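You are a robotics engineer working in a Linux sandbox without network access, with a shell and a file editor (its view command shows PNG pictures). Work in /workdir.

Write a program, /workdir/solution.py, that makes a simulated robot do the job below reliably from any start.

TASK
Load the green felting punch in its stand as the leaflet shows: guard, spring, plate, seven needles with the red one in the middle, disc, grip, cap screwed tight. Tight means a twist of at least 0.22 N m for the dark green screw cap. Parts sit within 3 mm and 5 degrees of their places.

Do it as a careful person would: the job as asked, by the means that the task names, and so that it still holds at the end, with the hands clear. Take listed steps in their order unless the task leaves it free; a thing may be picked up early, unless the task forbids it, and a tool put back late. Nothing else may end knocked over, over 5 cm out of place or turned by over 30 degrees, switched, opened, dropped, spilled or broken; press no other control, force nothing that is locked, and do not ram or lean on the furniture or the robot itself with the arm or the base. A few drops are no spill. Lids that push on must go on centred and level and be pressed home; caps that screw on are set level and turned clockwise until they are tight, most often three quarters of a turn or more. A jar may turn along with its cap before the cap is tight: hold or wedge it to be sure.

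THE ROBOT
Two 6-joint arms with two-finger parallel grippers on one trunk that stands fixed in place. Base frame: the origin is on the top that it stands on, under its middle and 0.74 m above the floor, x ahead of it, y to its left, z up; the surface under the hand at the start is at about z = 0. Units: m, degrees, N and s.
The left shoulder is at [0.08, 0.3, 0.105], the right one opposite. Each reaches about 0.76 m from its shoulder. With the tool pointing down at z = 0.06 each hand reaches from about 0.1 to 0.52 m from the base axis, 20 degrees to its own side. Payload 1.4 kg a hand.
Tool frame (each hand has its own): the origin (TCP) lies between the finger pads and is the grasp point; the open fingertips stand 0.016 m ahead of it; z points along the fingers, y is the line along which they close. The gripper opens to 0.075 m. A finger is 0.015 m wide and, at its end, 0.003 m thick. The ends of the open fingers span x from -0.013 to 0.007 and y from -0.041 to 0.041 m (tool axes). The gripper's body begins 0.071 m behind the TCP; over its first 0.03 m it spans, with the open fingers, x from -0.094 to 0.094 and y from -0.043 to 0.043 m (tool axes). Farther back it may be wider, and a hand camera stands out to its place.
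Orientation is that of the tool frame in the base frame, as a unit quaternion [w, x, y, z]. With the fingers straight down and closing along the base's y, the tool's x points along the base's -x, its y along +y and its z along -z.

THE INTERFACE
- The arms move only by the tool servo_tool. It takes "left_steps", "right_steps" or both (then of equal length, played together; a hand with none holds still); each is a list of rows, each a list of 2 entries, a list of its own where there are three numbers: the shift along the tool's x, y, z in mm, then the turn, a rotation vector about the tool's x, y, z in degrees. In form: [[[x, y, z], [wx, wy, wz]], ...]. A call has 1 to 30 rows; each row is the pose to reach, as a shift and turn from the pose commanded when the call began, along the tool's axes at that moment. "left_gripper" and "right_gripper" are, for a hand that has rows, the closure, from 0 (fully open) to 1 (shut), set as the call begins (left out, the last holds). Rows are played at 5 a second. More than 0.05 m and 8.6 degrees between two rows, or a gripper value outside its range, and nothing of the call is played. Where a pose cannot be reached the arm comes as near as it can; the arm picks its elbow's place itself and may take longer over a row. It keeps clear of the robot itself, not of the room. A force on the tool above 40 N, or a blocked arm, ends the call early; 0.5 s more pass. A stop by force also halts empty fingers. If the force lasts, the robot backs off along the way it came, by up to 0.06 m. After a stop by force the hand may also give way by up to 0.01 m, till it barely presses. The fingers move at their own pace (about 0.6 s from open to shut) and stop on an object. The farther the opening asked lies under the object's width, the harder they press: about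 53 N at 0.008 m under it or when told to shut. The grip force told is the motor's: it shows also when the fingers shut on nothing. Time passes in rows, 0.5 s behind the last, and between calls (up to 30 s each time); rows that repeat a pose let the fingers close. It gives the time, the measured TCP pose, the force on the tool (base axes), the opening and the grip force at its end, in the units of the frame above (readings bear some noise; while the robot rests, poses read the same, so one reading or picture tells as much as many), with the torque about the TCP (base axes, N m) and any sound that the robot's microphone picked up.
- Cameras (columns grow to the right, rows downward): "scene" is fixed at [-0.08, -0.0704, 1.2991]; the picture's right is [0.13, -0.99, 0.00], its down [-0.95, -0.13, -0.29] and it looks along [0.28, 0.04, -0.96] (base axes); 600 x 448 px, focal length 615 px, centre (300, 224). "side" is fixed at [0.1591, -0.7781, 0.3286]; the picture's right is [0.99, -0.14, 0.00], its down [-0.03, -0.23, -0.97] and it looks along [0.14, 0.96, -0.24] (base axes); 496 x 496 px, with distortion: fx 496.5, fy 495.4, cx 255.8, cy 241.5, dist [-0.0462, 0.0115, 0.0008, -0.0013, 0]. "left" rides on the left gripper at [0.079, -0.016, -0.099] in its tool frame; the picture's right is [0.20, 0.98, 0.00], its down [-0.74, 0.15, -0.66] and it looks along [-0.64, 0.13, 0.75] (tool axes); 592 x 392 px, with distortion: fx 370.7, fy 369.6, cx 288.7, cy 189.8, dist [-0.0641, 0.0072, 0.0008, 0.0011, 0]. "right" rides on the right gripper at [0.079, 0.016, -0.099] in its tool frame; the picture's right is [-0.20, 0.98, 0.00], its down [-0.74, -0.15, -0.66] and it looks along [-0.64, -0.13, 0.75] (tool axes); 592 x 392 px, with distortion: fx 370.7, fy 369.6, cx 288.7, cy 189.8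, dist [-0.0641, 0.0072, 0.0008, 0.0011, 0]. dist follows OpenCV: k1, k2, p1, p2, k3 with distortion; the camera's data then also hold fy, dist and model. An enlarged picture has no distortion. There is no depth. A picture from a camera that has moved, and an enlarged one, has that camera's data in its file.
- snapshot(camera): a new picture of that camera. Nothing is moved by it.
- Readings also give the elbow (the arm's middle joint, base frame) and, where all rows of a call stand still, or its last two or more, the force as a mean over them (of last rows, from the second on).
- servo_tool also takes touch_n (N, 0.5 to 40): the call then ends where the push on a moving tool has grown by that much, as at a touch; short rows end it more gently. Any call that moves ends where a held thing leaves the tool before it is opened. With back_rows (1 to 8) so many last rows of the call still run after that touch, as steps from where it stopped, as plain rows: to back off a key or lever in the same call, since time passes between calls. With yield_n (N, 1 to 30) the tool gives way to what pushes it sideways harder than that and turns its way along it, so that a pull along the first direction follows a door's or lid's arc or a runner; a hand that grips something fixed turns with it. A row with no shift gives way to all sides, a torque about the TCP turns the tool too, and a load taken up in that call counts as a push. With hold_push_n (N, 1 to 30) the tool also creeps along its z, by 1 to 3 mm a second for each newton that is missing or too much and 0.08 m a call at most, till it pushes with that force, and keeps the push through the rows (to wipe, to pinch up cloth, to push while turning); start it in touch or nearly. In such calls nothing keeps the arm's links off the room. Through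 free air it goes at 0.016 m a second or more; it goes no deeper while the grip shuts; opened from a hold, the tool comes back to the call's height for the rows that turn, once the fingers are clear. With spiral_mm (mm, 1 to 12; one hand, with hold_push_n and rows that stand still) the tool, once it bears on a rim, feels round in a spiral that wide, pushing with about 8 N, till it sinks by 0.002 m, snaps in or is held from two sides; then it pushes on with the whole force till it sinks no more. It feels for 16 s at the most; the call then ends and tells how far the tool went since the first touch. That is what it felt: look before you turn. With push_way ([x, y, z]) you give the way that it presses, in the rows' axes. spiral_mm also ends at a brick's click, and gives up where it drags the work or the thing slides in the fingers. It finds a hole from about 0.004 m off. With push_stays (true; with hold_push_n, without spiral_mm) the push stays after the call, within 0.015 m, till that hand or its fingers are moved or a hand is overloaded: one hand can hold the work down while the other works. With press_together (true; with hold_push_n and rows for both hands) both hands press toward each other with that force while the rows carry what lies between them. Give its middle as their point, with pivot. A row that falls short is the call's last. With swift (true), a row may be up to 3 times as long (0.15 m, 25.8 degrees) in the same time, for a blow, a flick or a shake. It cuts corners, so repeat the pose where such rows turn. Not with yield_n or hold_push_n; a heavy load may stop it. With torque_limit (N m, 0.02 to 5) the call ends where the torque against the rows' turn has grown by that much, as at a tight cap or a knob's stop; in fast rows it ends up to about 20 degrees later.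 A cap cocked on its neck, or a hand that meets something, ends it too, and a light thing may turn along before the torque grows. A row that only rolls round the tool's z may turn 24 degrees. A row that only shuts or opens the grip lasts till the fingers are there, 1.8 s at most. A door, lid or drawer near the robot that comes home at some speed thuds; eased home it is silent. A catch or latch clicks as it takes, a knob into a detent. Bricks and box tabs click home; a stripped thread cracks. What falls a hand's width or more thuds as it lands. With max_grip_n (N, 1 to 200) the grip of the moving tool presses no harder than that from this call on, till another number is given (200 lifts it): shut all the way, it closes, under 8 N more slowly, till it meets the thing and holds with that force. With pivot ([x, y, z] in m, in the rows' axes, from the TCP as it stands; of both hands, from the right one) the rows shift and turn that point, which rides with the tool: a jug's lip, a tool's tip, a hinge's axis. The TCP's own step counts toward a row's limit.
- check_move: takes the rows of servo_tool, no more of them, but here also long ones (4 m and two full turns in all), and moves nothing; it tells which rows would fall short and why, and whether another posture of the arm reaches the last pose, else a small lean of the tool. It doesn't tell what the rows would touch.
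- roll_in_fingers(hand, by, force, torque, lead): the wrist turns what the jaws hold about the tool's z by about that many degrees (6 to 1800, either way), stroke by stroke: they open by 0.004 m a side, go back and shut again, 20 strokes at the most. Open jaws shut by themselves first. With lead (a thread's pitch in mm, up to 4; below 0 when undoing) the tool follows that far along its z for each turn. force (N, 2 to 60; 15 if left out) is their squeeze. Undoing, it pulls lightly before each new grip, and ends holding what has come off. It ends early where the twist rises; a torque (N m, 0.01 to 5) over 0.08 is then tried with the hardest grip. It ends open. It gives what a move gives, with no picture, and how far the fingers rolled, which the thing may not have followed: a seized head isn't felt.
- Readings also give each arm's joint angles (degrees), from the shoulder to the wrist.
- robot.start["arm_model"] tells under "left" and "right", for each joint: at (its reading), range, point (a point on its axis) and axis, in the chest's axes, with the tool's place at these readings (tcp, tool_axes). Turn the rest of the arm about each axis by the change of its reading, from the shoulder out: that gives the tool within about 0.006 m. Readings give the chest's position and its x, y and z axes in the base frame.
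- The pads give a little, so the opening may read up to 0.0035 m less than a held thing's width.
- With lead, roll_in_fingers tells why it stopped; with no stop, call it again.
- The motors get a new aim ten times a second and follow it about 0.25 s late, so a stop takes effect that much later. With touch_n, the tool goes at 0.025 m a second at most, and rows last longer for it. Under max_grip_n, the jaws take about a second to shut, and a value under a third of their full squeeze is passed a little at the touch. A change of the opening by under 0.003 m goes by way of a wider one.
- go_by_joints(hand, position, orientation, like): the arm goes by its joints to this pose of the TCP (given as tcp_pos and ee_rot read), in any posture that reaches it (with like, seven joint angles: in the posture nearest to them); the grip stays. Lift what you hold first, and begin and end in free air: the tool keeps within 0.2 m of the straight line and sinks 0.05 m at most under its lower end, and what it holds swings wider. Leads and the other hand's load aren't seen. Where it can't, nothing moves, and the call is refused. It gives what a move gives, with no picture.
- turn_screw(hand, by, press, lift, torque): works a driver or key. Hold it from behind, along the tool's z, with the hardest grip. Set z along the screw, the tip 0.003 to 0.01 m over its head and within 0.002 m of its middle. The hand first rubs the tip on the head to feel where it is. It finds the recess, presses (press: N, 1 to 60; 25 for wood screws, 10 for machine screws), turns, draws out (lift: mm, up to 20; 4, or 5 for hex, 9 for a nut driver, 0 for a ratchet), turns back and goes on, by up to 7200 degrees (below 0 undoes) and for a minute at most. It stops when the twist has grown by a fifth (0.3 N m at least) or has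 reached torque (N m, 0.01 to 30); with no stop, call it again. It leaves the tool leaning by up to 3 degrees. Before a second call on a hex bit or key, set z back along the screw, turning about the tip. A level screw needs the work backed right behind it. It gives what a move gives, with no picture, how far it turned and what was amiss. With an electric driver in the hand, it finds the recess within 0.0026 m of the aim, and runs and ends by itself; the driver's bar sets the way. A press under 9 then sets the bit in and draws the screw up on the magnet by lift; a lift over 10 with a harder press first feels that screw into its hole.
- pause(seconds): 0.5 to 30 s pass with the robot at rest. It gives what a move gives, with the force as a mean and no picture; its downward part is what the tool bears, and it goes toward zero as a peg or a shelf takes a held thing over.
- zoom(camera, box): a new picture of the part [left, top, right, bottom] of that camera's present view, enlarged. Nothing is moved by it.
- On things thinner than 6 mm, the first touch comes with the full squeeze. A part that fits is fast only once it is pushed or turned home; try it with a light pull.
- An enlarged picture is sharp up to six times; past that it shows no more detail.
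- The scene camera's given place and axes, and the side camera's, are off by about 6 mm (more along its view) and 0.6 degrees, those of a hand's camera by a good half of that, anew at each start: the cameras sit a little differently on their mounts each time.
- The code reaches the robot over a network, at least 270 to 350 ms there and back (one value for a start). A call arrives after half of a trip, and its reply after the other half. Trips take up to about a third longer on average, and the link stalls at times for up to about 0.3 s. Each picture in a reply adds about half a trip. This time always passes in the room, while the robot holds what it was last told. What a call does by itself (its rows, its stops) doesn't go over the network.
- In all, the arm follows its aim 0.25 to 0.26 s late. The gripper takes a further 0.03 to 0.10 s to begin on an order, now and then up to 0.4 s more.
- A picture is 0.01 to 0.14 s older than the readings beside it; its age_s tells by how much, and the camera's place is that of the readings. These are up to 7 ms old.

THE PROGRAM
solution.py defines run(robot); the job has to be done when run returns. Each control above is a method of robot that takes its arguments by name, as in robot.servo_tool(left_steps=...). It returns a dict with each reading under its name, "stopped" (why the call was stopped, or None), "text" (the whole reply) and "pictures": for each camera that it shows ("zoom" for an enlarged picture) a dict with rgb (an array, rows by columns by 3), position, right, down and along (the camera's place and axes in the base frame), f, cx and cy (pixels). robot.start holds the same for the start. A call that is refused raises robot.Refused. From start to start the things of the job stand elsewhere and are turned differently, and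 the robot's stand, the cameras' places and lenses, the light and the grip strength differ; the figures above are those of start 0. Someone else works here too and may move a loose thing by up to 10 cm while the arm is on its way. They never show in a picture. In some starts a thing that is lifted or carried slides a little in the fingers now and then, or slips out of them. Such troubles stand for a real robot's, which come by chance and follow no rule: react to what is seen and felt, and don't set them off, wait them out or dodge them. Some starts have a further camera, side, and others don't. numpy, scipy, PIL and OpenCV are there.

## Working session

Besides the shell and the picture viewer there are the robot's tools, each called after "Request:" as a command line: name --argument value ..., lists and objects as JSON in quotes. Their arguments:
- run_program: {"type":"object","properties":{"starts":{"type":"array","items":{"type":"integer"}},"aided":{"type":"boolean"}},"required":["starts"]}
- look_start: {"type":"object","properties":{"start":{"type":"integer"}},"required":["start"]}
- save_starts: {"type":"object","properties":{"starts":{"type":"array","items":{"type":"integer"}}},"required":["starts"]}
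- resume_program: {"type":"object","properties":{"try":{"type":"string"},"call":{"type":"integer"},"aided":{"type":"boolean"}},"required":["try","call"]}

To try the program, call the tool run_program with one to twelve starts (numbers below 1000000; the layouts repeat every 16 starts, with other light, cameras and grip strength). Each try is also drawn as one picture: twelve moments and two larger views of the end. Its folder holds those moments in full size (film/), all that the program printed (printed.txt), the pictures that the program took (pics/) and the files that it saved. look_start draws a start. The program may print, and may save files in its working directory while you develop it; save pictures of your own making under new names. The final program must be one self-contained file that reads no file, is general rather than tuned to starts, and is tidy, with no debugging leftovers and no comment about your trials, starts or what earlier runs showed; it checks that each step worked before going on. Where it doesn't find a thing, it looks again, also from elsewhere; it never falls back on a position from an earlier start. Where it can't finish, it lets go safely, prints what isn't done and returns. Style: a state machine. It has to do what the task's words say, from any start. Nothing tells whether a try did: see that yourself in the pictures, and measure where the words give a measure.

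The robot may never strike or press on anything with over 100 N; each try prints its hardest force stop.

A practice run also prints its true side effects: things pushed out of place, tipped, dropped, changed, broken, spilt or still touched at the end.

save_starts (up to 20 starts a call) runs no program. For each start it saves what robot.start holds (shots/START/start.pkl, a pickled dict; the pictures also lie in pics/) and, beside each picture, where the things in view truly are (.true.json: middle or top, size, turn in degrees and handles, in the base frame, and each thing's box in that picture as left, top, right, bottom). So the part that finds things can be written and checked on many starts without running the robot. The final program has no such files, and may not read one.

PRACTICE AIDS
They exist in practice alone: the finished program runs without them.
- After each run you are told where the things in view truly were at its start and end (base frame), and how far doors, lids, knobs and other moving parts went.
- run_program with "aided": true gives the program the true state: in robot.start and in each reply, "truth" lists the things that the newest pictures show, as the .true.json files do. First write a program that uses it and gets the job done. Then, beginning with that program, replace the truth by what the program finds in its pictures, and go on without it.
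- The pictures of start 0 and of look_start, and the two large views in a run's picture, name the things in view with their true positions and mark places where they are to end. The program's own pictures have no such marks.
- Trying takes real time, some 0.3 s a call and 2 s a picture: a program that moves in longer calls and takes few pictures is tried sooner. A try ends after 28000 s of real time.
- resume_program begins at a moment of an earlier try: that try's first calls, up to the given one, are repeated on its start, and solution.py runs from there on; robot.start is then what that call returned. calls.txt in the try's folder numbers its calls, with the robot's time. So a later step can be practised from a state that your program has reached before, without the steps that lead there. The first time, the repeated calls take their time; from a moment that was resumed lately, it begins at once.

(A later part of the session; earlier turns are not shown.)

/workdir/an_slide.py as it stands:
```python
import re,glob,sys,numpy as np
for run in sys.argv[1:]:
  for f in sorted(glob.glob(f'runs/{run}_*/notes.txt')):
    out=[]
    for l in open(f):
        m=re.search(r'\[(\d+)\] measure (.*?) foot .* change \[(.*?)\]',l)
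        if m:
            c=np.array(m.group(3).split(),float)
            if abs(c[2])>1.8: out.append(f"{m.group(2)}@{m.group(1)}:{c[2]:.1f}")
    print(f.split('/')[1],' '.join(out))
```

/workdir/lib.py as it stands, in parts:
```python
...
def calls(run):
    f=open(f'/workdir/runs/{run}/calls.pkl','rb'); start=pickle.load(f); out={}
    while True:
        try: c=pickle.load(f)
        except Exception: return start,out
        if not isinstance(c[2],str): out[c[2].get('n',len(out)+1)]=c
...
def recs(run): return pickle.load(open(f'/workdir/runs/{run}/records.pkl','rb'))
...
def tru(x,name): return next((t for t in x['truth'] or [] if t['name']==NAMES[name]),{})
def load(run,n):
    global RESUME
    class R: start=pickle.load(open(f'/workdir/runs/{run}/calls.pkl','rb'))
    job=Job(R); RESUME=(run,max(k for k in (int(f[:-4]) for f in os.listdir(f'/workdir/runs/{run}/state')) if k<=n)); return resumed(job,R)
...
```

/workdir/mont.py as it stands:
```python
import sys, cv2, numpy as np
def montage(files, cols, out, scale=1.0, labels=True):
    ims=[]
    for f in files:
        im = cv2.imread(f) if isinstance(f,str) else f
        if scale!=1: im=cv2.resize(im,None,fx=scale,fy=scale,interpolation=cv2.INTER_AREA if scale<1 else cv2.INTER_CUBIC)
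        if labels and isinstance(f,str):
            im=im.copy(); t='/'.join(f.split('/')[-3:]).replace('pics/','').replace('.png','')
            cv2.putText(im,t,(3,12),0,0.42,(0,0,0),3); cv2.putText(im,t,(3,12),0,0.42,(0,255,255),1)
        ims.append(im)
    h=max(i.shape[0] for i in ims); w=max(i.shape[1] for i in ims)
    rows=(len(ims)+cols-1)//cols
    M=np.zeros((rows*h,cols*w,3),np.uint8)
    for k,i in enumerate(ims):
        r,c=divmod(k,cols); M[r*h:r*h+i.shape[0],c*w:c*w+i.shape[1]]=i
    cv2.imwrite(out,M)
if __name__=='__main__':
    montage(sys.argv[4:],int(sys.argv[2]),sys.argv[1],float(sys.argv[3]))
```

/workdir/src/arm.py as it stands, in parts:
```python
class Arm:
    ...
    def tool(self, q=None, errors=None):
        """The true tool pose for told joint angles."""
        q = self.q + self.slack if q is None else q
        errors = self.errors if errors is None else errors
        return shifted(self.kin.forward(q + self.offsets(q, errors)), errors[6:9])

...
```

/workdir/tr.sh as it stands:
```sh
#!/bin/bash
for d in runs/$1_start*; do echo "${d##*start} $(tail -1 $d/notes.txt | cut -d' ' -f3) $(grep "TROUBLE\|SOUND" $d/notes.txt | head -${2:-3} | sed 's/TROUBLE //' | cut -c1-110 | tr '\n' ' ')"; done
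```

Request:
run_program --starts '[72,73,74,75,76,77,78,79,81,84,85,86]' --aided true

```text
start 72: the program ran to its end; ended at 1106 s after 755 calls; force stops 0; side effects: none; picture: runs/025_start72/film.png
truly, at the start (base frame, m): clear guard tube middle [0.158, -0.126, 0.018], turned 1.0 degrees; guard spring middle [0.245, 0.095, 0.012], turned 167.0 degrees; white needle plate middle [0.181, 0.246, 0.013], turned 12.0 degrees; red topped needle middle [0.361, 0.122, 0.047], turned -21.0 degrees; yellow topped needle middle [0.35, 0.095, 0.047], turned -21.0 degrees; yellow topped needle middle [0.339, 0.067, 0.047], turned -21.0 degrees; yellow topped needle middle [0.404, 0.234, 0.047], turned -21.0 degrees; yellow topped needle middle [0.393, 0.206, 0.047], turned -21.0 degrees; yellow topped needle middle [0.382, 0.178, 0.047], turned -21.0 degrees; yellow topped needle middle [0.371, 0.15, 0.047], turned -21.0 degrees; black pressure disc middle [0.383, -0.007, 0.007], turned -50.0 degrees; orange grip ring middle [0.389, -0.122, 0.01], turned -158.0 degrees; dark green screw cap middle [0.194, -0.02, 0.022], turned -178.0 degrees; beech needle rack middle [0.369, 0.151, 0.023], turned -111.0 degrees; folded teal t-shirt middle [0.293, -0.424, 0.03], turned -89.0 degrees; folded teal t-shirt middle [0.299, -0.419, 0.01], turned -91.0 degrees
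truly, at the end (base frame, m): clear guard tube middle [0.264, -0.08, 0.038], turned -3.0 degrees; guard spring middle [0.265, -0.08, 0.067], turned 151.0 degrees; white needle plate middle [0.266, -0.079, 0.093], turned 28.0 degrees; red topped needle middle [0.266, -0.082, 0.062], turned -93.0 degrees; yellow topped needle middle [0.267, -0.073, 0.062], turned -65.0 degrees; yellow topped needle middle [0.275, -0.077, 0.062], turned -62.0 degrees; yellow topped needle middle [0.274, -0.086, 0.062], turned -69.0 degrees; yellow topped needle middle [0.267, -0.091, 0.062], turned -67.0 degrees; yellow topped needle middle [0.259, -0.086, 0.062], turned -66.0 degrees; yellow topped needle middle [0.259, -0.077, 0.062], turned -67.0 degrees; black pressure disc middle [0.266, -0.08, 0.109], turned -75.0 degrees; orange grip ring middle [0.264, -0.08, 0.07], turned -139.0 degrees; dark green screw cap middle [0.265, -0.08, 0.102], turned 180.0 degrees; folded teal t-shirt middle [0.293, -0.424, 0.03], turned -89.0 degrees; folded teal t-shirt middle [0.299, -0.419, 0.01], turned -91.0 degrees; mended teal t-shirt middle [0.549, -0.417, 0.033], its own corners (two of the hem, then the upper outer ends) [[0.451, -0.443, 0.002], [0.542, -0.455, 0.002], [0.622, -0.484, 0.003], [0.508, -0.348, 0.003]], the middle of its top edge [0.651, -0.383, 0.009], 22% lying open

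start 73: the program ran to its end; ended at 1134 s after 756 calls; force stops 0; side effects: none; picture: runs/025_start73/film.png
truly, at the start (base frame, m): clear guard tube middle [0.357, 0.163, 0.018], turned 157.0 degrees; guard spring middle [0.157, 0.13, 0.012], turned -52.0 degrees; white needle plate middle [0.237, 0.362, 0.013], turned -84.0 degrees; red topped needle middle [0.282, 0.135, 0.047], turned 0.0 degrees; black pressure disc middle [0.306, -0.184, 0.007], turned -81.0 degrees; orange grip ring middle [0.174, -0.19, 0.01], turned -111.0 degrees; dark green screw cap middle [0.28, -0.116, 0.022], turned -123.0 degrees; mended teal t-shirt middle [0.499, -0.367, 0.033], its own corners (two of the hem, then the upper outer ends) [[0.401, -0.393, 0.002], [0.492, -0.405, 0.002], [0.572, -0.434, 0.003], [0.458, -0.298, 0.003]], the middle of its top edge [0.601, -0.333, 0.009], 22% lying open; folded teal t-shirt middle [0.243, -0.374, 0.03], turned -89.0 degrees; beech needle rack middle [0.28, 0.165, 0.023], turned -90.0 degrees; folded teal t-shirt middle [0.249, -0.369, 0.01], turned -91.0 degrees; punch leaflet middle [0.531, -0.003, 0.133], turned -95.0 degrees; green punch barrel middle [0.215, -0.03, 0.07], turned -90.0 degrees; light switch rocker middle [0.686, 0.35, 0.453], turned to 7.0 degrees (shut -7.0, open 7.0)
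truly, at the end (base frame, m): guard spring middle [0.214, -0.029, 0.067], turned -76.0 degrees; white needle plate middle [0.215, -0.03, 0.093], turned 149.0 degrees; red topped needle middle [0.216, -0.032, 0.062], turned -64.0 degrees; black pressure disc middle [0.215, -0.03, 0.109], turned -60.0 degrees; orange grip ring middle [0.214, -0.03, 0.07], turned -72.0 degrees; dark green screw cap middle [0.215, -0.03, 0.102], turned -114.0 degrees; folded teal t-shirt middle [0.243, -0.374, 0.03], turned -89.0 degrees; folded teal t-shirt middle [0.249, -0.369, 0.01], turned -91.0 degrees; mended teal t-shirt middle [0.499, -0.367, 0.033], its own corners (two of the hem, then the upper outer ends) [[0.401, -0.393, 0.002], [0.492, -0.405, 0.002], [0.572, -0.434, 0.003], [0.458, -0.298, 0.003]], the middle of its top edge [0.601, -0.333, 0.009], 22% lying open; beech needle rack middle [0.283, 0.165, 0.023], turned -90.0 degrees
truly, parts that move: light switch rocker turns from -7 (shut) to 7 (open) degrees: 7 at the start, 7 to 7 on the way, 7 at the end

start 74: the program ran to its end; ended at 1259 s after 838 calls; force stops 0; side effects: none; picture: runs/025_start74/film.png
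truly, at the start (base frame, m): clear guard tube middle [0.01, 0.112, 0.018], turned -144.0 degrees; guard spring middle [0.134, 0.027, 0.012], turned -120.0 degrees; white needle plate middle [0.165, 0.226, 0.013], turned 70.0 degrees; black pressure disc middle [0.138, -0.303, 0.007], turned 100.0 degrees; orange grip ring middle [0.322, -0.242, 0.01], turned -22.0 degrees; dark green screw cap middle [0.138, -0.119, 0.022], turned 116.0 degrees; mended teal t-shirt middle [0.499, -0.467, 0.033], its own corners (two of the hem, then the upper outer ends) [[0.401, -0.493, 0.002], [0.492, -0.505, 0.002], [0.572, -0.534, 0.003], [0.458, -0.398, 0.003]], the middle of its top edge [0.601, -0.433, 0.009], 22% lying open; green punch barrel middle [0.215, -0.13, 0.07], turned -90.0 degrees; folded teal t-shirt middle [0.243, -0.474, 0.03], turned -89.0 degrees; folded teal t-shirt middle [0.249, -0.469, 0.01], turned -91.0 degrees; punch leaflet middle [0.498, -0.008, 0.133], turned -81.0 degrees; beech needle rack middle [0.307, 0.004, 0.023], turned -87.0 degrees; light switch rocker middle [0.686, 0.25, 0.453], turned to 7.0 degrees (shut -7.0, open 7.0)
truly, at the end (base frame, m): clear guard tube middle [0.215, -0.13, 0.038], turned -143.0 degrees; guard spring middle [0.215, -0.129, 0.067], turned -120.0 degrees; white needle plate middle [0.215, -0.129, 0.093], turned 28.0 degrees; black pressure disc middle [0.215, -0.129, 0.109], turned -167.0 degrees; orange grip ring middle [0.215, -0.13, 0.07], turned 11.0 degrees; dark green screw cap middle [0.215, -0.13, 0.102], turned 136.0 degrees; folded teal t-shirt middle [0.243, -0.474, 0.03], turned -89.0 degrees; folded teal t-shirt middle [0.249, -0.469, 0.01], turned -91.0 degrees; mended teal t-shirt middle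 [0.499, -0.467, 0.033], its own corners (two of the hem, then the upper outer ends) [[0.401, -0.493, 0.002], [0.492, -0.505, 0.002], [0.572, -0.534, 0.003], [0.458, -0.398, 0.003]], the middle of its top edge [0.601, -0.433, 0.009], 22% lying open; green punch barrel middle [0.215, -0.13, 0.07], turned -92.0 degrees
truly, parts that move: light switch rocker turns from -7 (shut) to 7 (open) degrees: 7 at the start, 7 to 7 on the way, 7 at the end

start 75: the program ran to its end; ended at 1139 s after 770 calls; force stops 0; side effects: none; picture: runs/025_start75/film.png
truly, at the start (base frame, m): clear guard tube middle [0.1, -0.047, 0.018], turned -145.0 degrees; guard spring middle [0.225, 0.115, 0.012], turned -113.0 degrees; white needle plate middle [0.196, 0.28, 0.013], turned 77.0 degrees; red topped needle middle [0.352, 0.089, 0.047], turned 13.0 degrees; yellow topped needle middle [0.325, 0.206, 0.047], turned 13.0 degrees; yellow topped needle middle [0.331, 0.177, 0.047], turned 13.0 degrees; yellow topped needle middle [0.338, 0.147, 0.047], turned 13.0 degrees; yellow topped needle middle [0.345, 0.118, 0.047], turned 13.0 degrees; black pressure disc middle [0.308, -0.24, 0.007], turned -166.0 degrees; orange grip ring middle [0.35, -0.139, 0.01], turned 70.0 degrees; dark green screw cap middle [0.146, -0.22, 0.022], turned 93.0 degrees; folded teal t-shirt middle [0.293, -0.424, 0.03], turned -89.0 degrees; folded teal t-shirt middle [0.299, -0.419, 0.01], turned -91.0 degrees; beech needle rack middle [0.343, 0.118, 0.023], turned -77.0 degrees; mended teal t-shirt middle [0.549, -0.417, 0.033], its own corners (two of the hem, then the upper outer ends) [[0.451, -0.443, 0.002], [0.542, -0.455, 0.002], [0.622, -0.484, 0.003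], [0.508, -0.348, 0.003]], the middle of its top edge [0.651, -0.383, 0.009], 22% lying open; green punch barrel middle [0.265, -0.08, 0.07], turned -90.0 degrees
truly, at the end (base frame, m): clear guard tube middle [0.265, -0.079, 0.038], turned -179.0 degrees; guard spring middle [0.266, -0.08, 0.067], turned -127.0 degrees; white needle plate middle [0.264, -0.081, 0.093], turned -32.0 degrees; red topped needle middle [0.266, -0.083, 0.062], turned -64.0 degrees; yellow topped needle middle [0.258, -0.088, 0.062], turned -65.0 degrees; yellow topped needle middle [0.258, -0.079, 0.062], turned -65.0 degrees; yellow topped needle middle [0.266, -0.074, 0.062], turned -62.0 degrees; yellow topped needle middle [0.273, -0.079, 0.062], turned -62.0 degrees; black pressure disc middle [0.264, -0.081, 0.109], turned -133.0 degrees; orange grip ring middle [0.265, -0.079, 0.07], turned 95.0 degrees; dark green screw cap middle [0.265, -0.08, 0.102], turned 132.0 degrees; folded teal t-shirt middle [0.293, -0.424, 0.03], turned -89.0 degrees; folded teal t-shirt middle [0.299, -0.419, 0.01], turned -91.0 degrees; mended teal t-shirt middle [0.549, -0.417, 0.033], its own corners (two of the hem, then the upper outer ends) [[0.451, -0.443, 0.002], [0.542, -0.455, 0.002], [0.622, -0.484, 0.003], [0.508, -0.348, 0.003]], the middle of its top edge [0.651, -0.383, 0.009], 22% lying open; green punch barrel middle [0.265, -0.08, 0.07], turned -92.0 degrees; beech needle rack middle [0.345, 0.118, 0.023], turned -77.0 degrees

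start 76: the program ran to its end; ended at 1159 s after 808 calls; force stops 0; side effects: none; picture: runs/025_start76/film.png
truly, at the start (base frame, m): clear guard tube middle [0.133, 0.03, 0.018], turned -136.0 degrees; guard spring middle [0.218, 0.035, 0.012], turned -109.0 degrees; white needle plate middle [0.222, 0.232, 0.013], turned 106.0 degrees; black pressure disc middle [0.262, -0.237, 0.007], turned 169.0 degrees; orange grip ring middle [0.135, -0.069, 0.01], turned -108.0 degrees; dark green screw cap middle [0.179, -0.156, 0.022], turned -77.0 degrees; beech needle rack middle [0.327, 0.147, 0.023], turned -91.0 degrees; folded teal t-shirt middle [0.293, -0.424, 0.03], turned -89.0 degrees; folded teal t-shirt middle [0.299, -0.419, 0.01], turned -91.0 degrees; mended teal t-shirt middle [0.549, -0.417, 0.033], its own corners (two of the hem, then the upper outer ends) [[0.451, -0.443, 0.002], [0.542, -0.455, 0.002], [0.622, -0.484, 0.003], [0.508, -0.348, 0.003]], the middle of its top edge [0.651, -0.383, 0.009], 22% lying open; green punch barrel middle [0.265, -0.08, 0.07], turned -90.0 degrees; punch leaflet middle [0.539, 0.01, 0.133], turned -111.0 degrees
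truly, at the end (base frame, m): clear guard tube middle [0.264, -0.081, 0.038], turned -169.0 degrees; guard spring middle [0.264, -0.08, 0.067], turned -111.0 degrees; white needle plate middle [0.264, -0.08, 0.093], turned 28.0 degrees; orange grip ring middle [0.264, -0.08, 0.07], turned -135.0 degrees; dark green screw cap middle [0.265, -0.08, 0.102], turned -137.0 degrees; folded teal t-shirt middle [0.293, -0.424, 0.03], turned -89.0 degrees; folded teal t-shirt middle [0.299, -0.419, 0.01], turned -91.0 degrees; mended teal t-shirt middle [0.549, -0.417, 0.033], its own corners (two of the hem, then the upper outer ends) [[0.451, -0.443, 0.002], [0.542, -0.455, 0.002], [0.622, -0.484, 0.003], [0.508, -0.348, 0.003]], the middle of its top edge [0.651, -0.383, 0.009], 22% lying open; beech needle rack middle [0.33, 0.147, 0.023], turned -91.0 degrees; green punch barrel middle [0.265, -0.08, 0.07], turned -91.0 degrees

start 77: the program ran to its end; ended at 1148 s after 760 calls; force stops 0; side effects: none; picture: runs/025_start77/film.png
truly, at the start (base frame, m): clear guard tube middle [0.236, 0.228, 0.018], turned 90.0 degrees; guard spring middle [0.213, 0.16, 0.012], turned -118.0 degrees; white needle plate middle [0.004, 0.114, 0.013], turned -178.0 degrees; red topped needle middle [0.334, 0.071, 0.047], turned 1.0 degrees; yellow topped needle middle [0.334, 0.041, 0.047], turned 1.0 degrees; yellow topped needle middle [0.332, 0.191, 0.047], turned 1.0 degrees; yellow topped needle middle [0.333, 0.161, 0.047], turned 1.0 degrees; yellow topped needle middle [0.333, 0.131, 0.047], turned 1.0 degrees; yellow topped needle middle [0.333, 0.101, 0.047], turned 1.0 degrees; black pressure disc middle [0.079, -0.075, 0.007],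 turned 102.0 degrees; orange grip ring middle [0.207, -0.154, 0.01], turned -76.0 degrees; dark green screw cap middle [0.316, -0.192, 0.022], turned -158.0 degrees; mended teal t-shirt middle [0.499, -0.367, 0.033], its own corners (two of the hem, then the upper outer ends) [[0.401, -0.393, 0.002], [0.492, -0.405, 0.002], [0.572, -0.434, 0.003], [0.458, -0.298, 0.003]], the middle of its top edge [0.601, -0.333, 0.009], 22% lying open; punch leaflet middle [0.502, 0.105, 0.133], turned -88.0 degrees; beech needle rack middle [0.331, 0.101, 0.023], turned -89.0 degrees; folded teal t-shirt middle [0.243, -0.374, 0.03], turned -89.0 degrees
truly, at the end (base frame, m): clear guard tube middle [0.215, -0.03, 0.038], turned 84.0 degrees; guard spring middle [0.215, -0.03, 0.067], turned -156.0 degrees; white needle plate middle [0.215, -0.03, 0.093], turned -151.0 degrees; red topped needle middle [0.216, -0.032, 0.062], turned -66.0 degrees; yellow topped needle middle [0.216, -0.023, 0.062], turned -66.0 degrees; yellow topped needle middle [0.224, -0.037, 0.062], turned -64.0 degrees; yellow topped needle middle [0.216, -0.041, 0.062], turned -65.0 degrees; yellow topped needle middle [0.208, -0.037, 0.062], turned -69.0 degrees; yellow topped needle middle [0.208, -0.028, 0.062], turned -69.0 degrees; black pressure disc middle [0.215, -0.03, 0.109], turned 66.0 degrees; orange grip ring middle [0.214, -0.03, 0.07], turned -28.0 degrees; dark green screw cap middle [0.215, -0.03, 0.102], turned -129.0 degrees; folded teal t-shirt middle [0.243, -0.374, 0.03], turned -89.0 degrees; folded teal t-shirt middle [0.249, -0.369, 0.01], turned -91.0 degrees; mended teal t-shirt middle [0.499, -0.367, 0.033], its own corners (two of the hem, then the upper outer ends) [[0.401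, -0.393, 0.002], [0.492, -0.405, 0.002], [0.572, -0.434, 0.003], [0.458, -0.298, 0.003]], the middle of its top edge [0.601, -0.333, 0.009], 22% lying open; beech needle rack middle [0.333, 0.101, 0.023], turned -89.0 degrees

start 78: the program ran to its end; ended at 1194 s after 786 calls; force stops 0; side effects: none; picture: runs/025_start78/film.png
truly, at the start (base frame, m): clear guard tube middle [0.125, -0.159, 0.018], turned -71.0 degrees; guard spring middle [0.165, 0.071, 0.012], turned -88.0 degrees; white needle plate middle [0.106, 0.087, 0.013], turned -65.0 degrees; black pressure disc middle [0.347, -0.195, 0.007], turned -6.0 degrees; orange grip ring middle [0.208, -0.185, 0.01], turned 58.0 degrees; dark green screw cap middle [0.144, -0.056, 0.022], turned 112.0 degrees; folded teal t-shirt middle [0.293, -0.424, 0.03], turned -89.0 degrees; folded teal t-shirt middle [0.299, -0.419, 0.01], turned -91.0 degrees; mended teal t-shirt middle [0.549, -0.417, 0.033], its own corners (two of the hem, then the upper outer ends) [[0.451, -0.443, 0.002], [0.542, -0.455, 0.002], [0.622, -0.484, 0.003], [0.508, -0.348, 0.003]], the middle of its top edge [0.651, -0.383, 0.009], 22% lying open; beech needle rack middle [0.329, 0.12, 0.023], turned -97.0 degrees; punch leaflet middle [0.49, 0.072, 0.133], turned -91.0 degrees; green punch barrel middle [0.265, -0.08, 0.07], turned -90.0 degrees
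truly, at the end (base frame, m): clear guard tube middle [0.266, -0.08, 0.038], turned -65.0 degrees; guard spring middle [0.266, -0.079, 0.067], turned -91.0 degrees; white needle plate middle [0.265, -0.081, 0.093], turned -31.0 degrees; black pressure disc middle [0.265, -0.081, 0.109], turned 14.0 degrees; orange grip ring middle [0.266, -0.08, 0.07], turned 58.0 degrees; dark green screw cap middle [0.265, -0.08, 0.102], turned 79.0 degrees; folded teal t-shirt middle [0.293, -0.424, 0.03], turned -89.0 degrees; folded teal t-shirt middle [0.299, -0.419, 0.01], turned -91.0 degrees; mended teal t-shirt middle [0.549, -0.417, 0.033], its own corners (two of the hem, then the upper outer ends) [[0.451, -0.443, 0.002], [0.542, -0.455, 0.002], [0.622, -0.484, 0.003], [0.508, -0.348, 0.003]], the middle of its top edge [0.651, -0.383, 0.009], 22% lying open; green punch barrel middle [0.265, -0.08, 0.07], turned -91.0 degrees; beech needle rack middle [0.331, 0.12, 0.023], turned -97.0 degrees

start 79: the program ran to its end; ended at 1102 s after 736 calls; force stops 0; side effects: none; picture: runs/025_start79/film.png
truly, at the start (base frame, m): clear guard tube middle [0.232, 0.155, 0.018], turned 91.0 degrees; guard spring middle [0.241, 0.059, 0.012], turned -105.0 degrees; white needle plate middle [0.301, 0.255, 0.013], turned 123.0 degrees; red topped needle middle [0.373, 0.06, 0.047], turned 17.0 degrees; yellow topped needle middle [0.381, 0.031, 0.047], turned 17.0 degrees; yellow topped needle middle [0.39, 0.002, 0.047], turned 17.0 degrees; yellow topped needle middle [0.338, 0.175, 0.047], turned 17.0 degrees; yellow topped needle middle [0.347, 0.146, 0.047], turned 17.0 degrees; yellow topped needle middle [0.355, 0.117, 0.047],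 turned 17.0 degrees; yellow topped needle middle [0.364, 0.089, 0.047], turned 17.0 degrees; black pressure disc middle [0.141, -0.16, 0.007], turned 1.0 degrees; orange grip ring middle [0.376, -0.166, 0.01], turned 60.0 degrees; dark green screw cap middle [0.162, -0.067, 0.022], turned 57.0 degrees; folded teal t-shirt middle [0.293, -0.424, 0.03], turned -89.0 degrees; folded teal t-shirt middle [0.299, -0.419, 0.01], turned -91.0 degrees; mended teal t-shirt middle [0.549, -0.417, 0.033], its own corners (two of the hem, then the upper outer ends) [[0.451, -0.443, 0.002], [0.542, -0.455, 0.002], [0.622, -0.484, 0.003], [0.508, -0.348, 0.003]], the middle of its top edge [0.651, -0.383, 0.009], 22% lying open
truly, at the end (base frame, m): clear guard tube middle [0.266, -0.08, 0.038], turned 62.0 degrees; guard spring middle [0.265, -0.079, 0.067], turned -121.0 degrees; white needle plate middle [0.265, -0.079, 0.093], turned 88.0 degrees; red topped needle middle [0.267, -0.081, 0.062], turned -66.0 degrees; yellow topped needle middle [0.275, -0.073, 0.062], turned 42.0 degrees; yellow topped needle middle [0.275, -0.082, 0.062], turned 42.0 degrees; yellow topped needle middle [0.266, -0.09, 0.062], turned -67.0 degrees; yellow topped needle middle [0.259, -0.086, 0.062], turned -67.0 degrees; yellow topped needle middle [0.259, -0.077, 0.062], turned -64.0 degrees; yellow topped needle middle [0.266, -0.073, 0.062], turned -68.0 degrees; black pressure disc middle [0.265, -0.08, 0.109], turned 11.0 degrees; orange grip ring middle [0.265, -0.079, 0.07], turned 83.0 degrees; dark green screw cap middle [0.265, -0.08, 0.102], turned 26.0 degrees; folded teal t-shirt middle [0.293, -0.424, 0.03], turned -89.0 degrees; folded teal t-shirt middle [0.299, -0.419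, 0.01], turned -91.0 degrees; mended teal t-shirt middle [0.549, -0.417, 0.033], its own corners (two of the hem, then the upper outer ends) [[0.451, -0.443, 0.002], [0.542, -0.455, 0.002], [0.622, -0.484, 0.003], [0.508, -0.348, 0.003]], the middle of its top edge [0.651, -0.383, 0.009], 22% lying open

start 81: the program ran to its end; ended at 1102 s after 756 calls; force stops 0; side effects: none; picture: runs/025_start81/film.png
truly, at the start (base frame, m): clear guard tube middle [0.138, -0.154, 0.018], turned -65.0 degrees; guard spring middle [0.267, 0.175, 0.012], turned -53.0 degrees; white needle plate middle [0.204, 0.316, 0.013], turned -54.0 degrees; red topped needle middle [0.393, 0.207, 0.047], turned 11.0 degrees; yellow topped needle middle [0.399, 0.178, 0.047], turned 11.0 degrees; yellow topped needle middle [0.371, 0.325, 0.047], turned 11.0 degrees; yellow topped needle middle [0.376, 0.296, 0.047], turned 11.0 degrees; yellow topped needle middle [0.382, 0.266, 0.047], turned 11.0 degrees; yellow topped needle middle [0.388, 0.237, 0.047], turned 11.0 degrees; black pressure disc middle [0.286, -0.114, 0.007], turned -72.0 degrees; orange grip ring middle [0.37, -0.115, 0.01], turned -105.0 degrees; dark green screw cap middle [0.133, 0.028, 0.022], turned 114.0 degrees; beech needle rack middle [0.385, 0.236, 0.023], turned -79.0 degrees; folded teal t-shirt middle [0.293, -0.324, 0.03], turned -89.0 degrees; folded teal t-shirt middle [0.299, -0.319, 0.01], turned -91.0 degrees; mended teal t-shirt middle [0.549, -0.317, 0.033], its own corners (two of the hem, then the upper outer ends) [[0.451, -0.343, 0.002], [0.542, -0.355, 0.002], [0.622, -0.384, 0.003], [0.508, -0.248, 0.003]], the middle of its top edge [0.651, -0.283,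 0.009], 22% lying open
truly, at the end (base frame, m): clear guard tube middle [0.264, 0.02, 0.038], turned -52.0 degrees; guard spring middle [0.264, 0.021, 0.067], turned -70.0 degrees; white needle plate middle [0.264, 0.02, 0.093], turned -152.0 degrees; red topped needle middle [0.266, 0.018, 0.062], turned -53.0 degrees; yellow topped needle middle [0.273, 0.013, 0.062], turned -60.0 degrees; yellow topped needle middle [0.258, 0.013, 0.062], turned -59.0 degrees; yellow topped needle middle [0.258, 0.022, 0.062], turned -58.0 degrees; yellow topped needle middle [0.266, 0.027, 0.062], turned -59.0 degrees; yellow topped needle middle [0.274, 0.022, 0.062], turned -59.0 degrees; orange grip ring middle [0.265, 0.02, 0.07], turned -80.0 degrees; dark green screw cap middle [0.265, 0.02, 0.102], turned 82.0 degrees; folded teal t-shirt middle [0.293, -0.324, 0.03], turned -89.0 degrees; folded teal t-shirt middle [0.299, -0.319, 0.01], turned -91.0 degrees; beech needle rack middle [0.389, 0.237, 0.023], turned -79.0 degrees; mended teal t-shirt middle [0.549, -0.317, 0.033], its own corners (two of the hem, then the upper outer ends) [[0.451, -0.343, 0.002], [0.542, -0.355, 0.002], [0.622, -0.384, 0.003], [0.508, -0.248, 0.003]], the middle of its top edge [0.651, -0.283, 0.009], 22% lying open

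start 84: the program ran to its end; ended at 1107 s after 754 calls; force stops 0; side effects: none; picture: runs/025_start84/film.png
truly, at the start (base frame, m): clear guard tube middle [0.357, 0.227, 0.018], turned 75.0 degrees; guard spring middle [0.132, -0.011, 0.012], turned -98.0 degrees; white needle plate middle [0.177, 0.168, 0.013], turned -130.0 degrees; red topped needle middle [0.362, 0.017, 0.047], turned 25.0 degrees; yellow topped needle middle [0.375, -0.011, 0.047], turned 25.0 degrees; yellow topped needle middle [0.387, -0.038, 0.047], turned 25.0 degrees; yellow topped needle middle [0.312, 0.126, 0.047], turned 25.0 degrees; yellow topped needle middle [0.325, 0.098, 0.047], turned 25.0 degrees; yellow topped needle middle [0.337, 0.071, 0.047], turned 25.0 degrees; yellow topped needle middle [0.35, 0.044, 0.047], turned 25.0 degrees; black pressure disc middle [0.166, -0.194, 0.007], turned 81.0 degrees; orange grip ring middle [0.391, -0.289, 0.01], turned 47.0 degrees; dark green screw cap middle [0.376, -0.118, 0.022], turned 74.0 degrees; green punch barrel middle [0.265, -0.13, 0.07], turned -90.0 degrees; folded teal t-shirt middle [0.293, -0.474, 0.03], turned -89.0 degrees; folded teal t-shirt middle [0.299, -0.469, 0.01], turned -91.0 degrees
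truly, at the end (base frame, m): clear guard tube middle [0.265, -0.131, 0.038], turned 12.0 degrees; guard spring middle [0.265, -0.13, 0.067], turned -140.0 degrees; white needle plate middle [0.264, -0.13, 0.093], turned -152.0 degrees; red topped needle middle [0.266, -0.128, 0.062], turned 39.0 degrees; yellow topped needle middle [0.266, -0.119, 0.062], turned 37.0 degrees; yellow topped needle middle [0.274, -0.123, 0.062], turned 38.0 degrees; yellow topped needle middle [0.273, -0.137, 0.062], turned -75.0 degrees; yellow topped needle middle [0.265, -0.141, 0.062], turned -68.0 degrees; yellow topped needle middle [0.257, -0.137, 0.062], turned -72.0 degrees; yellow topped needle middle [0.258, -0.127, 0.062], turned -53.0 degrees; black pressure disc middle [0.264, -0.129, 0.109], turned 29.0 degrees; orange grip ring middle [0.264, -0.131, 0.07], turned 83.0 degrees; dark green screw cap middle [0.265, -0.13, 0.102], turned 54.0 degrees; folded teal t-shirt middle [0.293, -0.474, 0.03], turned -89.0 degrees; folded teal t-shirt middle [0.299, -0.469, 0.01], turned -91.0 degrees; mended teal t-shirt middle [0.549, -0.467, 0.033], its own corners (two of the hem, then the upper outer ends) [[0.451, -0.493, 0.002], [0.542, -0.505, 0.002], [0.622, -0.534, 0.003], [0.508, -0.398, 0.003]], the middle of its top edge [0.651, -0.433, 0.009], 22% lying open

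start 85: the program ran to its end; ended at 1167 s after 790 calls; force stops 0; side effects: none; picture: runs/025_start85/film.png
truly, at the start (base frame, m): clear guard tube middle [0.396, -0.073, 0.018], turned 10.0 degrees; guard spring middle [0.232, 0.099, 0.012], turned -87.0 degrees; white needle plate middle [0.228, 0.226, 0.013], turned 178.0 degrees; red topped needle middle [0.356, 0.054, 0.047], turned 4.0 degrees; yellow topped needle middle [0.358, 0.024, 0.047], turned 4.0 degrees; yellow topped needle middle [0.361, -0.006, 0.047], turned 4.0 degrees; yellow topped needle middle [0.347, 0.174, 0.047], turned 4.0 degrees; yellow topped needle middle [0.349, 0.144, 0.047], turned 4.0 degrees; yellow topped needle middle [0.351, 0.114, 0.047], turned 4.0 degrees; yellow topped needle middle [0.354, 0.084, 0.047], turned 4.0 degrees; black pressure disc middle [0.25, -0.192, 0.007], turned -113.0 degrees; orange grip ring middle [0.173, -0.169, 0.01], turned -146.0 degrees; dark green screw cap middle [0.099, -0.081, 0.022], turned 102.0 degrees; folded teal t-shirt middle [0.293, -0.424, 0.03], turned -89.0 degrees; folded teal t-shirt middle [0.299, -0.419, 0.01], turned -91.0 degrees; mended teal t-shirt middle [0.549, -0.417, 0.033], its own corners (two of the hem, then the upper outer ends) [[0.451, -0.443, 0.002], [0.542, -0.455, 0.002], [0.622, -0.484, 0.003], [0.508, -0.348, 0.003]], the middle of its top edge [0.651, -0.383, 0.009], 22% lying open
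truly, at the end (base frame, m): clear guard tube middle [0.265, -0.079, 0.038], turned 27.0 degrees; guard spring middle [0.265, -0.08, 0.067], turned -100.0 degrees; white needle plate middle [0.266, -0.079, 0.093], turned 90.0 degrees; red topped needle middle [0.267, -0.081, 0.062], turned -60.0 degrees; yellow topped needle middle [0.275, -0.072, 0.062], turned 45.0 degrees; yellow topped needle middle [0.275, -0.081, 0.063], turned 45.0 degrees; yellow topped needle middle [0.267, -0.09, 0.062], turned -63.0 degrees; yellow topped needle middle [0.259, -0.086, 0.062], turned -61.0 degrees; yellow topped needle middle [0.259, -0.076, 0.062], turned -62.0 degrees; yellow topped needle middle [0.267, -0.072, 0.062], turned -61.0 degrees; black pressure disc middle [0.266, -0.078, 0.109], turned -96.0 degrees; orange grip ring middle [0.266, -0.08, 0.07], turned -129.0 degrees; dark green screw cap middle [0.137, -0.097, 0.022], turned 31.0 degrees; folded teal t-shirt middle [0.293, -0.424, 0.03], turned -89.0 degrees; folded teal t-shirt middle [0.299, -0.419, 0.01], turned -91.0 degrees; mended teal t-shirt middle [0.549, -0.417, 0.033], its own corners (two of the hem, then the upper outer ends) [[0.451, -0.443, 0.002], [0.542, -0.455, 0.002], [0.622, -0.484, 0.003], [0.508, -0.348, 0.003]], the middle of its top edge [0.651, -0.383, 0.009], 22% lying open
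Not done: cap, tightening the cap

start 86: the program ran to its end; ended at 429 s after 374 calls; force stops 0; side effects: none; picture: runs/025_start86/film.png
truly, at the start (base frame, m): clear guard tube middle [0.163, 0.053, 0.018], turned -57.0 degrees; guard spring middle [0.177, 0.124, 0.012], turned -66.0 degrees; white needle plate middle [0.006, 0.161, 0.013], turned -163.0 degrees; yellow topped needle middle [0.265, 0.282, 0.047], turned -4.0 degrees; yellow topped needle middle [0.263, 0.252, 0.047], turned -4.0 degrees; black pressure disc middle [0.081, -0.066, 0.007], turned -106.0 degrees; orange grip ring middle [0.372, -0.202, 0.01], turned -127.0 degrees; dark green screw cap middle [0.283, -0.058, 0.022], turned 111.0 degrees; mended teal t-shirt middle [0.499, -0.367, 0.033], its own corners (two of the hem, then the upper outer ends) [[0.401, -0.393, 0.002], [0.492, -0.405, 0.002], [0.572, -0.434, 0.003], [0.458, -0.298, 0.003]], the middle of its top edge [0.601, -0.333, 0.009], 22% lying open; beech needle rack middle [0.257, 0.192, 0.023], turned -94.0 degrees; folded teal t-shirt middle [0.243, -0.374, 0.03], turned -89.0 degrees; folded teal t-shirt middle [0.249, -0.369, 0.01], turned -91.0 degrees; punch leaflet middle [0.433, 0.08, 0.133], turned -90.0 degrees; green punch barrel middle [0.215, -0.03, 0.07], turned -90.0 degrees
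truly, at the end (base frame, m): clear guard tube middle [0.215, -0.029, 0.038], turned -55.0 degrees; guard spring middle [0.215, -0.03, 0.067], turned -101.0 degrees; white needle plate middle [0.006, 0.161, 0.013], turned -163.0 degrees; red topped needle middle [0.257, 0.162, 0.047], turned -4.0 degrees; yellow topped needle middle [0.254, 0.132, 0.047], turned -4.0 degrees; yellow topped needle middle [0.252, 0.102, 0.047], turned -4.0 degrees; yellow topped needle middle [0.265, 0.282, 0.047], turned -4.0 degrees; yellow topped needle middle [0.263, 0.252, 0.047], turned -4.0 degrees; yellow topped needle middle [0.261, 0.222, 0.047], turned -4.0 degrees; yellow topped needle middle [0.259, 0.192, 0.047], turned -4.0 degrees; black pressure disc middle [0.081, -0.066, 0.007], turned -106.0 degrees; orange grip ring middle [0.372, -0.202, 0.01], turned -127.0 degrees; dark green screw cap middle [0.283, -0.058, 0.022], turned 111.0 degrees; folded teal t-shirt middle [0.243, -0.374, 0.03], turned -89.0 degrees; beech needle rack middle [0.257, 0.192, 0.023], turned -94.0 degrees; folded teal t-shirt middle [0.249, -0.369, 0.01], turned -91.0 degrees
Not done: plate, red needle, needle 1, needle 2, needle 3, needle 4, needle 5, needle 6, disc, grip, cap, tightening the cap
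```

```bash
cd /workdir; cp solution.py old/solution_025.py; ./tr.sh 025 4; grep -n "STATE choose cap" runs/025_start85/notes.txt | head -1; awk '/STATE choose cap/{p=1} p' runs/025_start85/notes.txt | grep -v "trim\|choose\|found\|standing\|calibrate\|recover" | sed -E 's/ +/ /g' | cut -c1-150 | head -50; echo; grep "TROUBLE\|seen plate" runs/025_start86/notes.txt | cut -c1-140
```

```text
72 2659.61 
73 2758.04 [517] insert the grip does not go in 
74 2841.94 
75 2612.28 
76 2736.62 [288] insert the needle 2 is not seen in the hand [579] pick the cap is not where it was 
77 2749.03 
78 2774.46 [518] pick the grip is not where it was 
79 2661.07 
81 2642.98 
84 2627.26 
85 2193.98 [554] carry the right arm was stopped: stopped in row 10 (right hand): the held thing left the tool; the comma [643] insert the cap does not go in [684] insert the cap does not go in [709] insert the cap does not go in 
86 647.47 [196] pick the robot is in its own way at the plate [290] pick the robot is in its own way at the plate [303] survey the left arm has no clear way [316] survey the left arm has no clear way 
426:[538] STATE choose cap t 779.4
[538] STATE pick cap t 779.4
[538] grasp plan cap 0.04 right (80, 20, 0)
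[547] seen cap [-1.28 1.74 1.7 ] 0.39 0.76
[549] at grasp [-0.66 0.08 0.2 ] [ 0.03 -0.22 0.01]
[550] gripped 47.9
[551] STATE carry cap t 806.5
[551] place room 15.0
[553] STOP ['stopped in row 10 (right hand): the held thing left the tool; the commanded pose is now the measured one']
[554] TROUBLE carry the right arm was stopped: stopped in row 10 (right hand): the held thing left the tool; the commanded pose is now the measured on
[555] STATE survey cap t 812.2
[569] STATE pick cap t 820.7
[569] grasp plan cap 2.28 right (150, 20, 0)
[582] grasp plan cap 2.97 left (-100, 20, 0)
[587] grasp plan cap 2.98 left (-170, 20, 0)
[590] grasp plan cap 3.28 right (-180, 20, 0)
[606] grasp plan cap 3.32 right (120, 30, 0)
[612] seen cap [-3.72 1.88 4.25] 0.09 0.68
[614] at grasp [-0.59 -0.34 -0.65] [-0.04 0.09 -0.31]
[615] gripped 47.0
[616] STATE carry cap t 888.2
[616] place room 15.0
[629] STATE insert cap t 909.2
[630] register right [-0.49 -1.3 -0.03] 0.64
[631] register left [-0.72 1.76 1.07] 0.7
[631] measure cap foot [ -2.58 -2.27 137.95] tilt [3.23 1.22] change [-1.05 -0.51 0. ] [0.66 0.57] 47.0 TRUE [-2. -1.] t180 z[0.135, 0.179]
[633] register right [ 0.25 0.57 -0.63] 0.71
[634] register left [-0.38 0.01 0.18] 0.63
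[634] measure cap foot [ -1.33 -0.29 120.01] tilt [0.92 0.22] change [-0.88 -0.36 0.39] [0.58 0.52] 47.0 TRUE [-1. 0.] t177 z[0.116, 0.163]
[636] register right [ 0.17 -0.01 0.49] 0.7
[637] register left [ 0.06 -0.05 -0.07] 0.62
[637] measure cap foot [ 0.87 0.66 122.53] tilt [-2.05 -1.84] change [0.98 0.87 0.32] [0.45 0.73] 47.0 TRUE [0. 0.] t176 z[0.117, 0.166]
[639] register right [-0.6 0.56 -0.49] 0.68
[640] register left [ 0.56 -0.42 -0.53] 0.67
[640] measure cap foot [ -0.72 -0.48 120.69] tilt [-1.05 0.51] change [-0. -0.23 1.29] [0.57 0.68] 47.0 TRUE [-1. 0.] t178 z[0.116, 0.162]
[641] lowered [ 0.19 1.08 119.08] [-0.2 0.6 9.2]
[642] register right [-0.51 -1.11 0.25] 0.62
[643] register left [-1.96 0.66 1.25] 0.5
[643] measure cap foot [ 1.18 0.66 118.62] tilt [-3.71 -1.42] change [ 1.51 0.69 -0.71] [0.58 0.61] 47.0 TRUE [0. 1.] t177 z[0.114, 0.161]
[643] TROUBLE insert the cap does not go in
[645] STATE set_down cap t 933.6
[645] set down [np.float64(300.0), np.float64(-280.0), 0]
[651] STATE pick cap t 948.0
[651] grasp plan cap 0.16 right (0, 20, 0)
[657] seen cap [-1.07 -0.73 1.68] 0.26 0.72
[660] at grasp [-0.57 0.3 -0.27] [0.15 0.64 0.6 ]
[661] gripped 47.6
[662] STATE carry cap t 964.9
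[662] place room 15.0
[668] STATE insert cap t 974.3
[669] register right [-1.96 -1.42 0.24] 0.58

[196] TROUBLE pick the robot is in its own way at the plate
[290] TROUBLE pick the robot is in its own way at the plate
[303] TROUBLE survey the left arm has no clear way
[316] TROUBLE survey the left arm has no clear way
[329] TROUBLE survey the left arm has no clear way
[342] TROUBLE survey the left arm has no clear way
[348] TROUBLE clear the left arm has no clear way
[361] TROUBLE clear the left arm has no clear way
[374] TROUBLE clear the left arm has no clear way
```

```bash
cd /workdir && python3 - <<'EOF'
from lib import *
for run,a,b,name,side in (('025_start85',549,558,'cap','right'),('024_start58',119,131,'spring','left')):
    start,C=calls(run)
    for n in range(a,b):
        c=C[n]; r=c[2]; t=tru(r,name) if r.get('truth') else {}
        print(n,c[0][:6],[k[0] for k in c[1] if 'steps' in k],len(c[1].get(side+'_steps',[])),r.get('time'),r.get(side+'_tcp_pos'),r.get(side+'_gripper_width'),r.get(side+'_grasp_force'),t.get('centre'),t.get('tilt'))
EOF
grep "grasp plan plate" runs/025_start86/notes.txt | sed 's/grasp plan plate//' | tr '\n' ';'
```

```text
549 servo_ ['r'] 13 802.6 [0.0962, -0.0804, 0.0392] 0.061 0.0 [0.099, -0.081, 0.022] 0
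550 servo_ ['r'] 2 803.9 [0.0961, -0.0803, 0.0393] 0.0479 23.9 [0.099, -0.08, 0.022] 0
551 servo_ ['r'] 9 806.5 [0.0965, -0.0816, 0.0961] 0.0477 24.2 [0.099, -0.081, 0.078] 1
552 check_ ['r'] 10 None None None None [0.099, -0.081, 0.079] 1
553 servo_ ['r'] 12 809.9 [0.257, -0.0892, 0.2078] 0.0181 0.1 [0.095, -0.02, 0.022] 179
554 go_by_ [] 0 811.0 [0.2555, -0.0901, 0.2119] 0.0 36.2 [0.095, -0.021, 0.022] 180
555 servo_ ['r'] 2 812.2 [0.2555, -0.09, 0.2118] 0.0609 0.0 [0.095, -0.021, 0.022] 180
556 check_ ['l'] 0 None None None None [0.095, -0.021, 0.022] 180
557 servo_ ['l'] 0 814.3 [0.2555, -0.09, 0.2118] 0.0609 0.1 [0.095, -0.021, 0.022] 180
119 servo_ ['l'] 8 184.6 [0.1217, 0.0248, 0.0404] 0.0445 0.0 [0.134, 0.027, 0.012] 0
120 servo_ ['l'] 2 185.9 [0.122, 0.0248, 0.0406] 0.0314 23.9 [0.134, 0.026, 0.012] 0
121 servo_ ['l'] 9 188.7 [0.1226, 0.0248, 0.0983] 0.0314 24.5 [0.134, 0.026, 0.07] 0
122 check_ ['r'] 0 None None None None [0.134, 0.026, 0.07] 0
123 servo_ ['r'] 0 191.5 [0.1226, 0.0248, 0.099] 0.0314 24.5 [0.134, 0.026, 0.07] 0
124 go_by_ [] 0 192.7 [0.1226, 0.0247, 0.0992] 0.0314 23.9 [0.134, 0.026, 0.07] 0
125 check_ ['l'] 10 None None None None [0.134, 0.026, 0.07] 0
126 servo_ ['l'] 12 195.7 [0.1618, -0.057, 0.1724] 0.0 0.1 [0.141, 0.053, 0.012] 0
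127 go_by_ [] 0 196.8 [0.162, -0.0561, 0.1757] 0.0 0.1 [0.141, 0.053, 0.012] 0
128 servo_ ['l'] 2 198.1 [0.1622, -0.056, 0.1759] 0.0445 0.1 [0.141, 0.053, 0.012] 0
129 check_ ['l'] 18 None None None None [0.141, 0.053, 0.012] 0
130 servo_ ['l'] 20 203.4 [0.2691, 0.4467, 0.2499] 0.0445 0.0 [0.141, 0.053, 0.012] 0
[146]  1.31 left (-70, 20, 0);[151]  1.69 left (-160, 20, 0);[154]  2.31 left (-40, 20, 0);[159]  2.69 left (170, 20, 0);[162]  3.23 left (-80, 10, 0);[167]  3.31 left (-70, 30, 0);[172]  3.54 left (-10, 20, 0);[177]  3.69 left (-160, 30, 0);[180]  3.91 left (-160, 10, 0);[181]  4.24 left (-50, 10, 0);[186]  4.31 left (-70, 20, 0);[191]  4.31 left (-40, 30, 0);[211]  4.69 left (-160, 20, 0);[224]  4.93 left (170, 30, 0);[237]  5.07 left (170, 10, 0);[250]  5.23 left (-20, 10, 0);[255]  5.31 left (-40, 20, 0);[260]  5.35 left (-70, 40, 0);[265]  5.69 left (170, 20, 0);[270]  5.69 left (-160, 40, 0);[275]  6.01 left (140, 10, 0);[280]  6.23 left (-80, 10, 0);[283]  6.31 left (-70, 30, 0);[284]  6.52 left (-40, 40, 0);
```

```bash
cd /workdir && python3 - <<'EOF'
from lib import *
for run,n in (('025_start85',553),('024_start58',126)):
    job=load(run,n-1); arm=job.arm
    r=[r for r in recs(run) if r['kind']=='follow' and r['n'] in (n,n+1)][0]
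    print([np.round((arm.tool(q)@job.held)[:3,3]).astype(int).tolist() for q in r['path']])
    start,C=calls(run); print([l for l in C[n][2]['text'].split('\n') if not l.startswith(('left','right','chest'))])
EOF
grep -h "^55[1-4]" runs/025_start85/calls.txt | cut -c1-200; ls runs/025_start85; python3 an_slide.py 025
```

```text
[[114, -79, 68], [140, -72, 88], [167, -68, 108], [195, -69, 128], [223, -74, 148], [251, -83, 167], [264, -89, 177], [266, -87, 167], [268, -85, 148], [269, -84, 138]]
['time: 809.9', 'stopped in row 10 (right hand): the held thing left the tool; the commanded pose is now the measured one']
[[141, 25, 76], [141, 25, 111], [140, 27, 128], [146, 13, 132], [158, -15, 136], [172, -43, 137], [186, -69, 135], [200, -95, 129], [216, -118, 119], [223, -129, 113]]
['time: 195.7', 'heard: thud', 'stopped in row 9 (left hand): the held thing left the tool; the commanded pose is now the measured one']
551 806.5 s servo_tool
552 807.2 s check_move
553 809.9 s servo_tool
554 811.0 s go_by_joints
calls.pkl
calls.txt
dbg
film
film.png
notes.txt
pics
printed.txt
records.pkl
solution.py
state
025_start72 
025_start73 grip@531:2.2
025_start74 
025_start75 
025_start76 needle 2@288:4.2 needle 2@300:3.3 needle 2@304:-2.0 needle 5@425:-2.0 needle 6@465:-2.2
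025_start77 needle 5@398:-2.8 needle 6@435:3.8 needle 6@439:-5.0 cap@578:-1.8
025_start78 
025_start79 
025_start81 spring@135:-2.1
025_start84 spring@135:7.3 needle 1@261:-2.8
025_start85 
025_start86 
```

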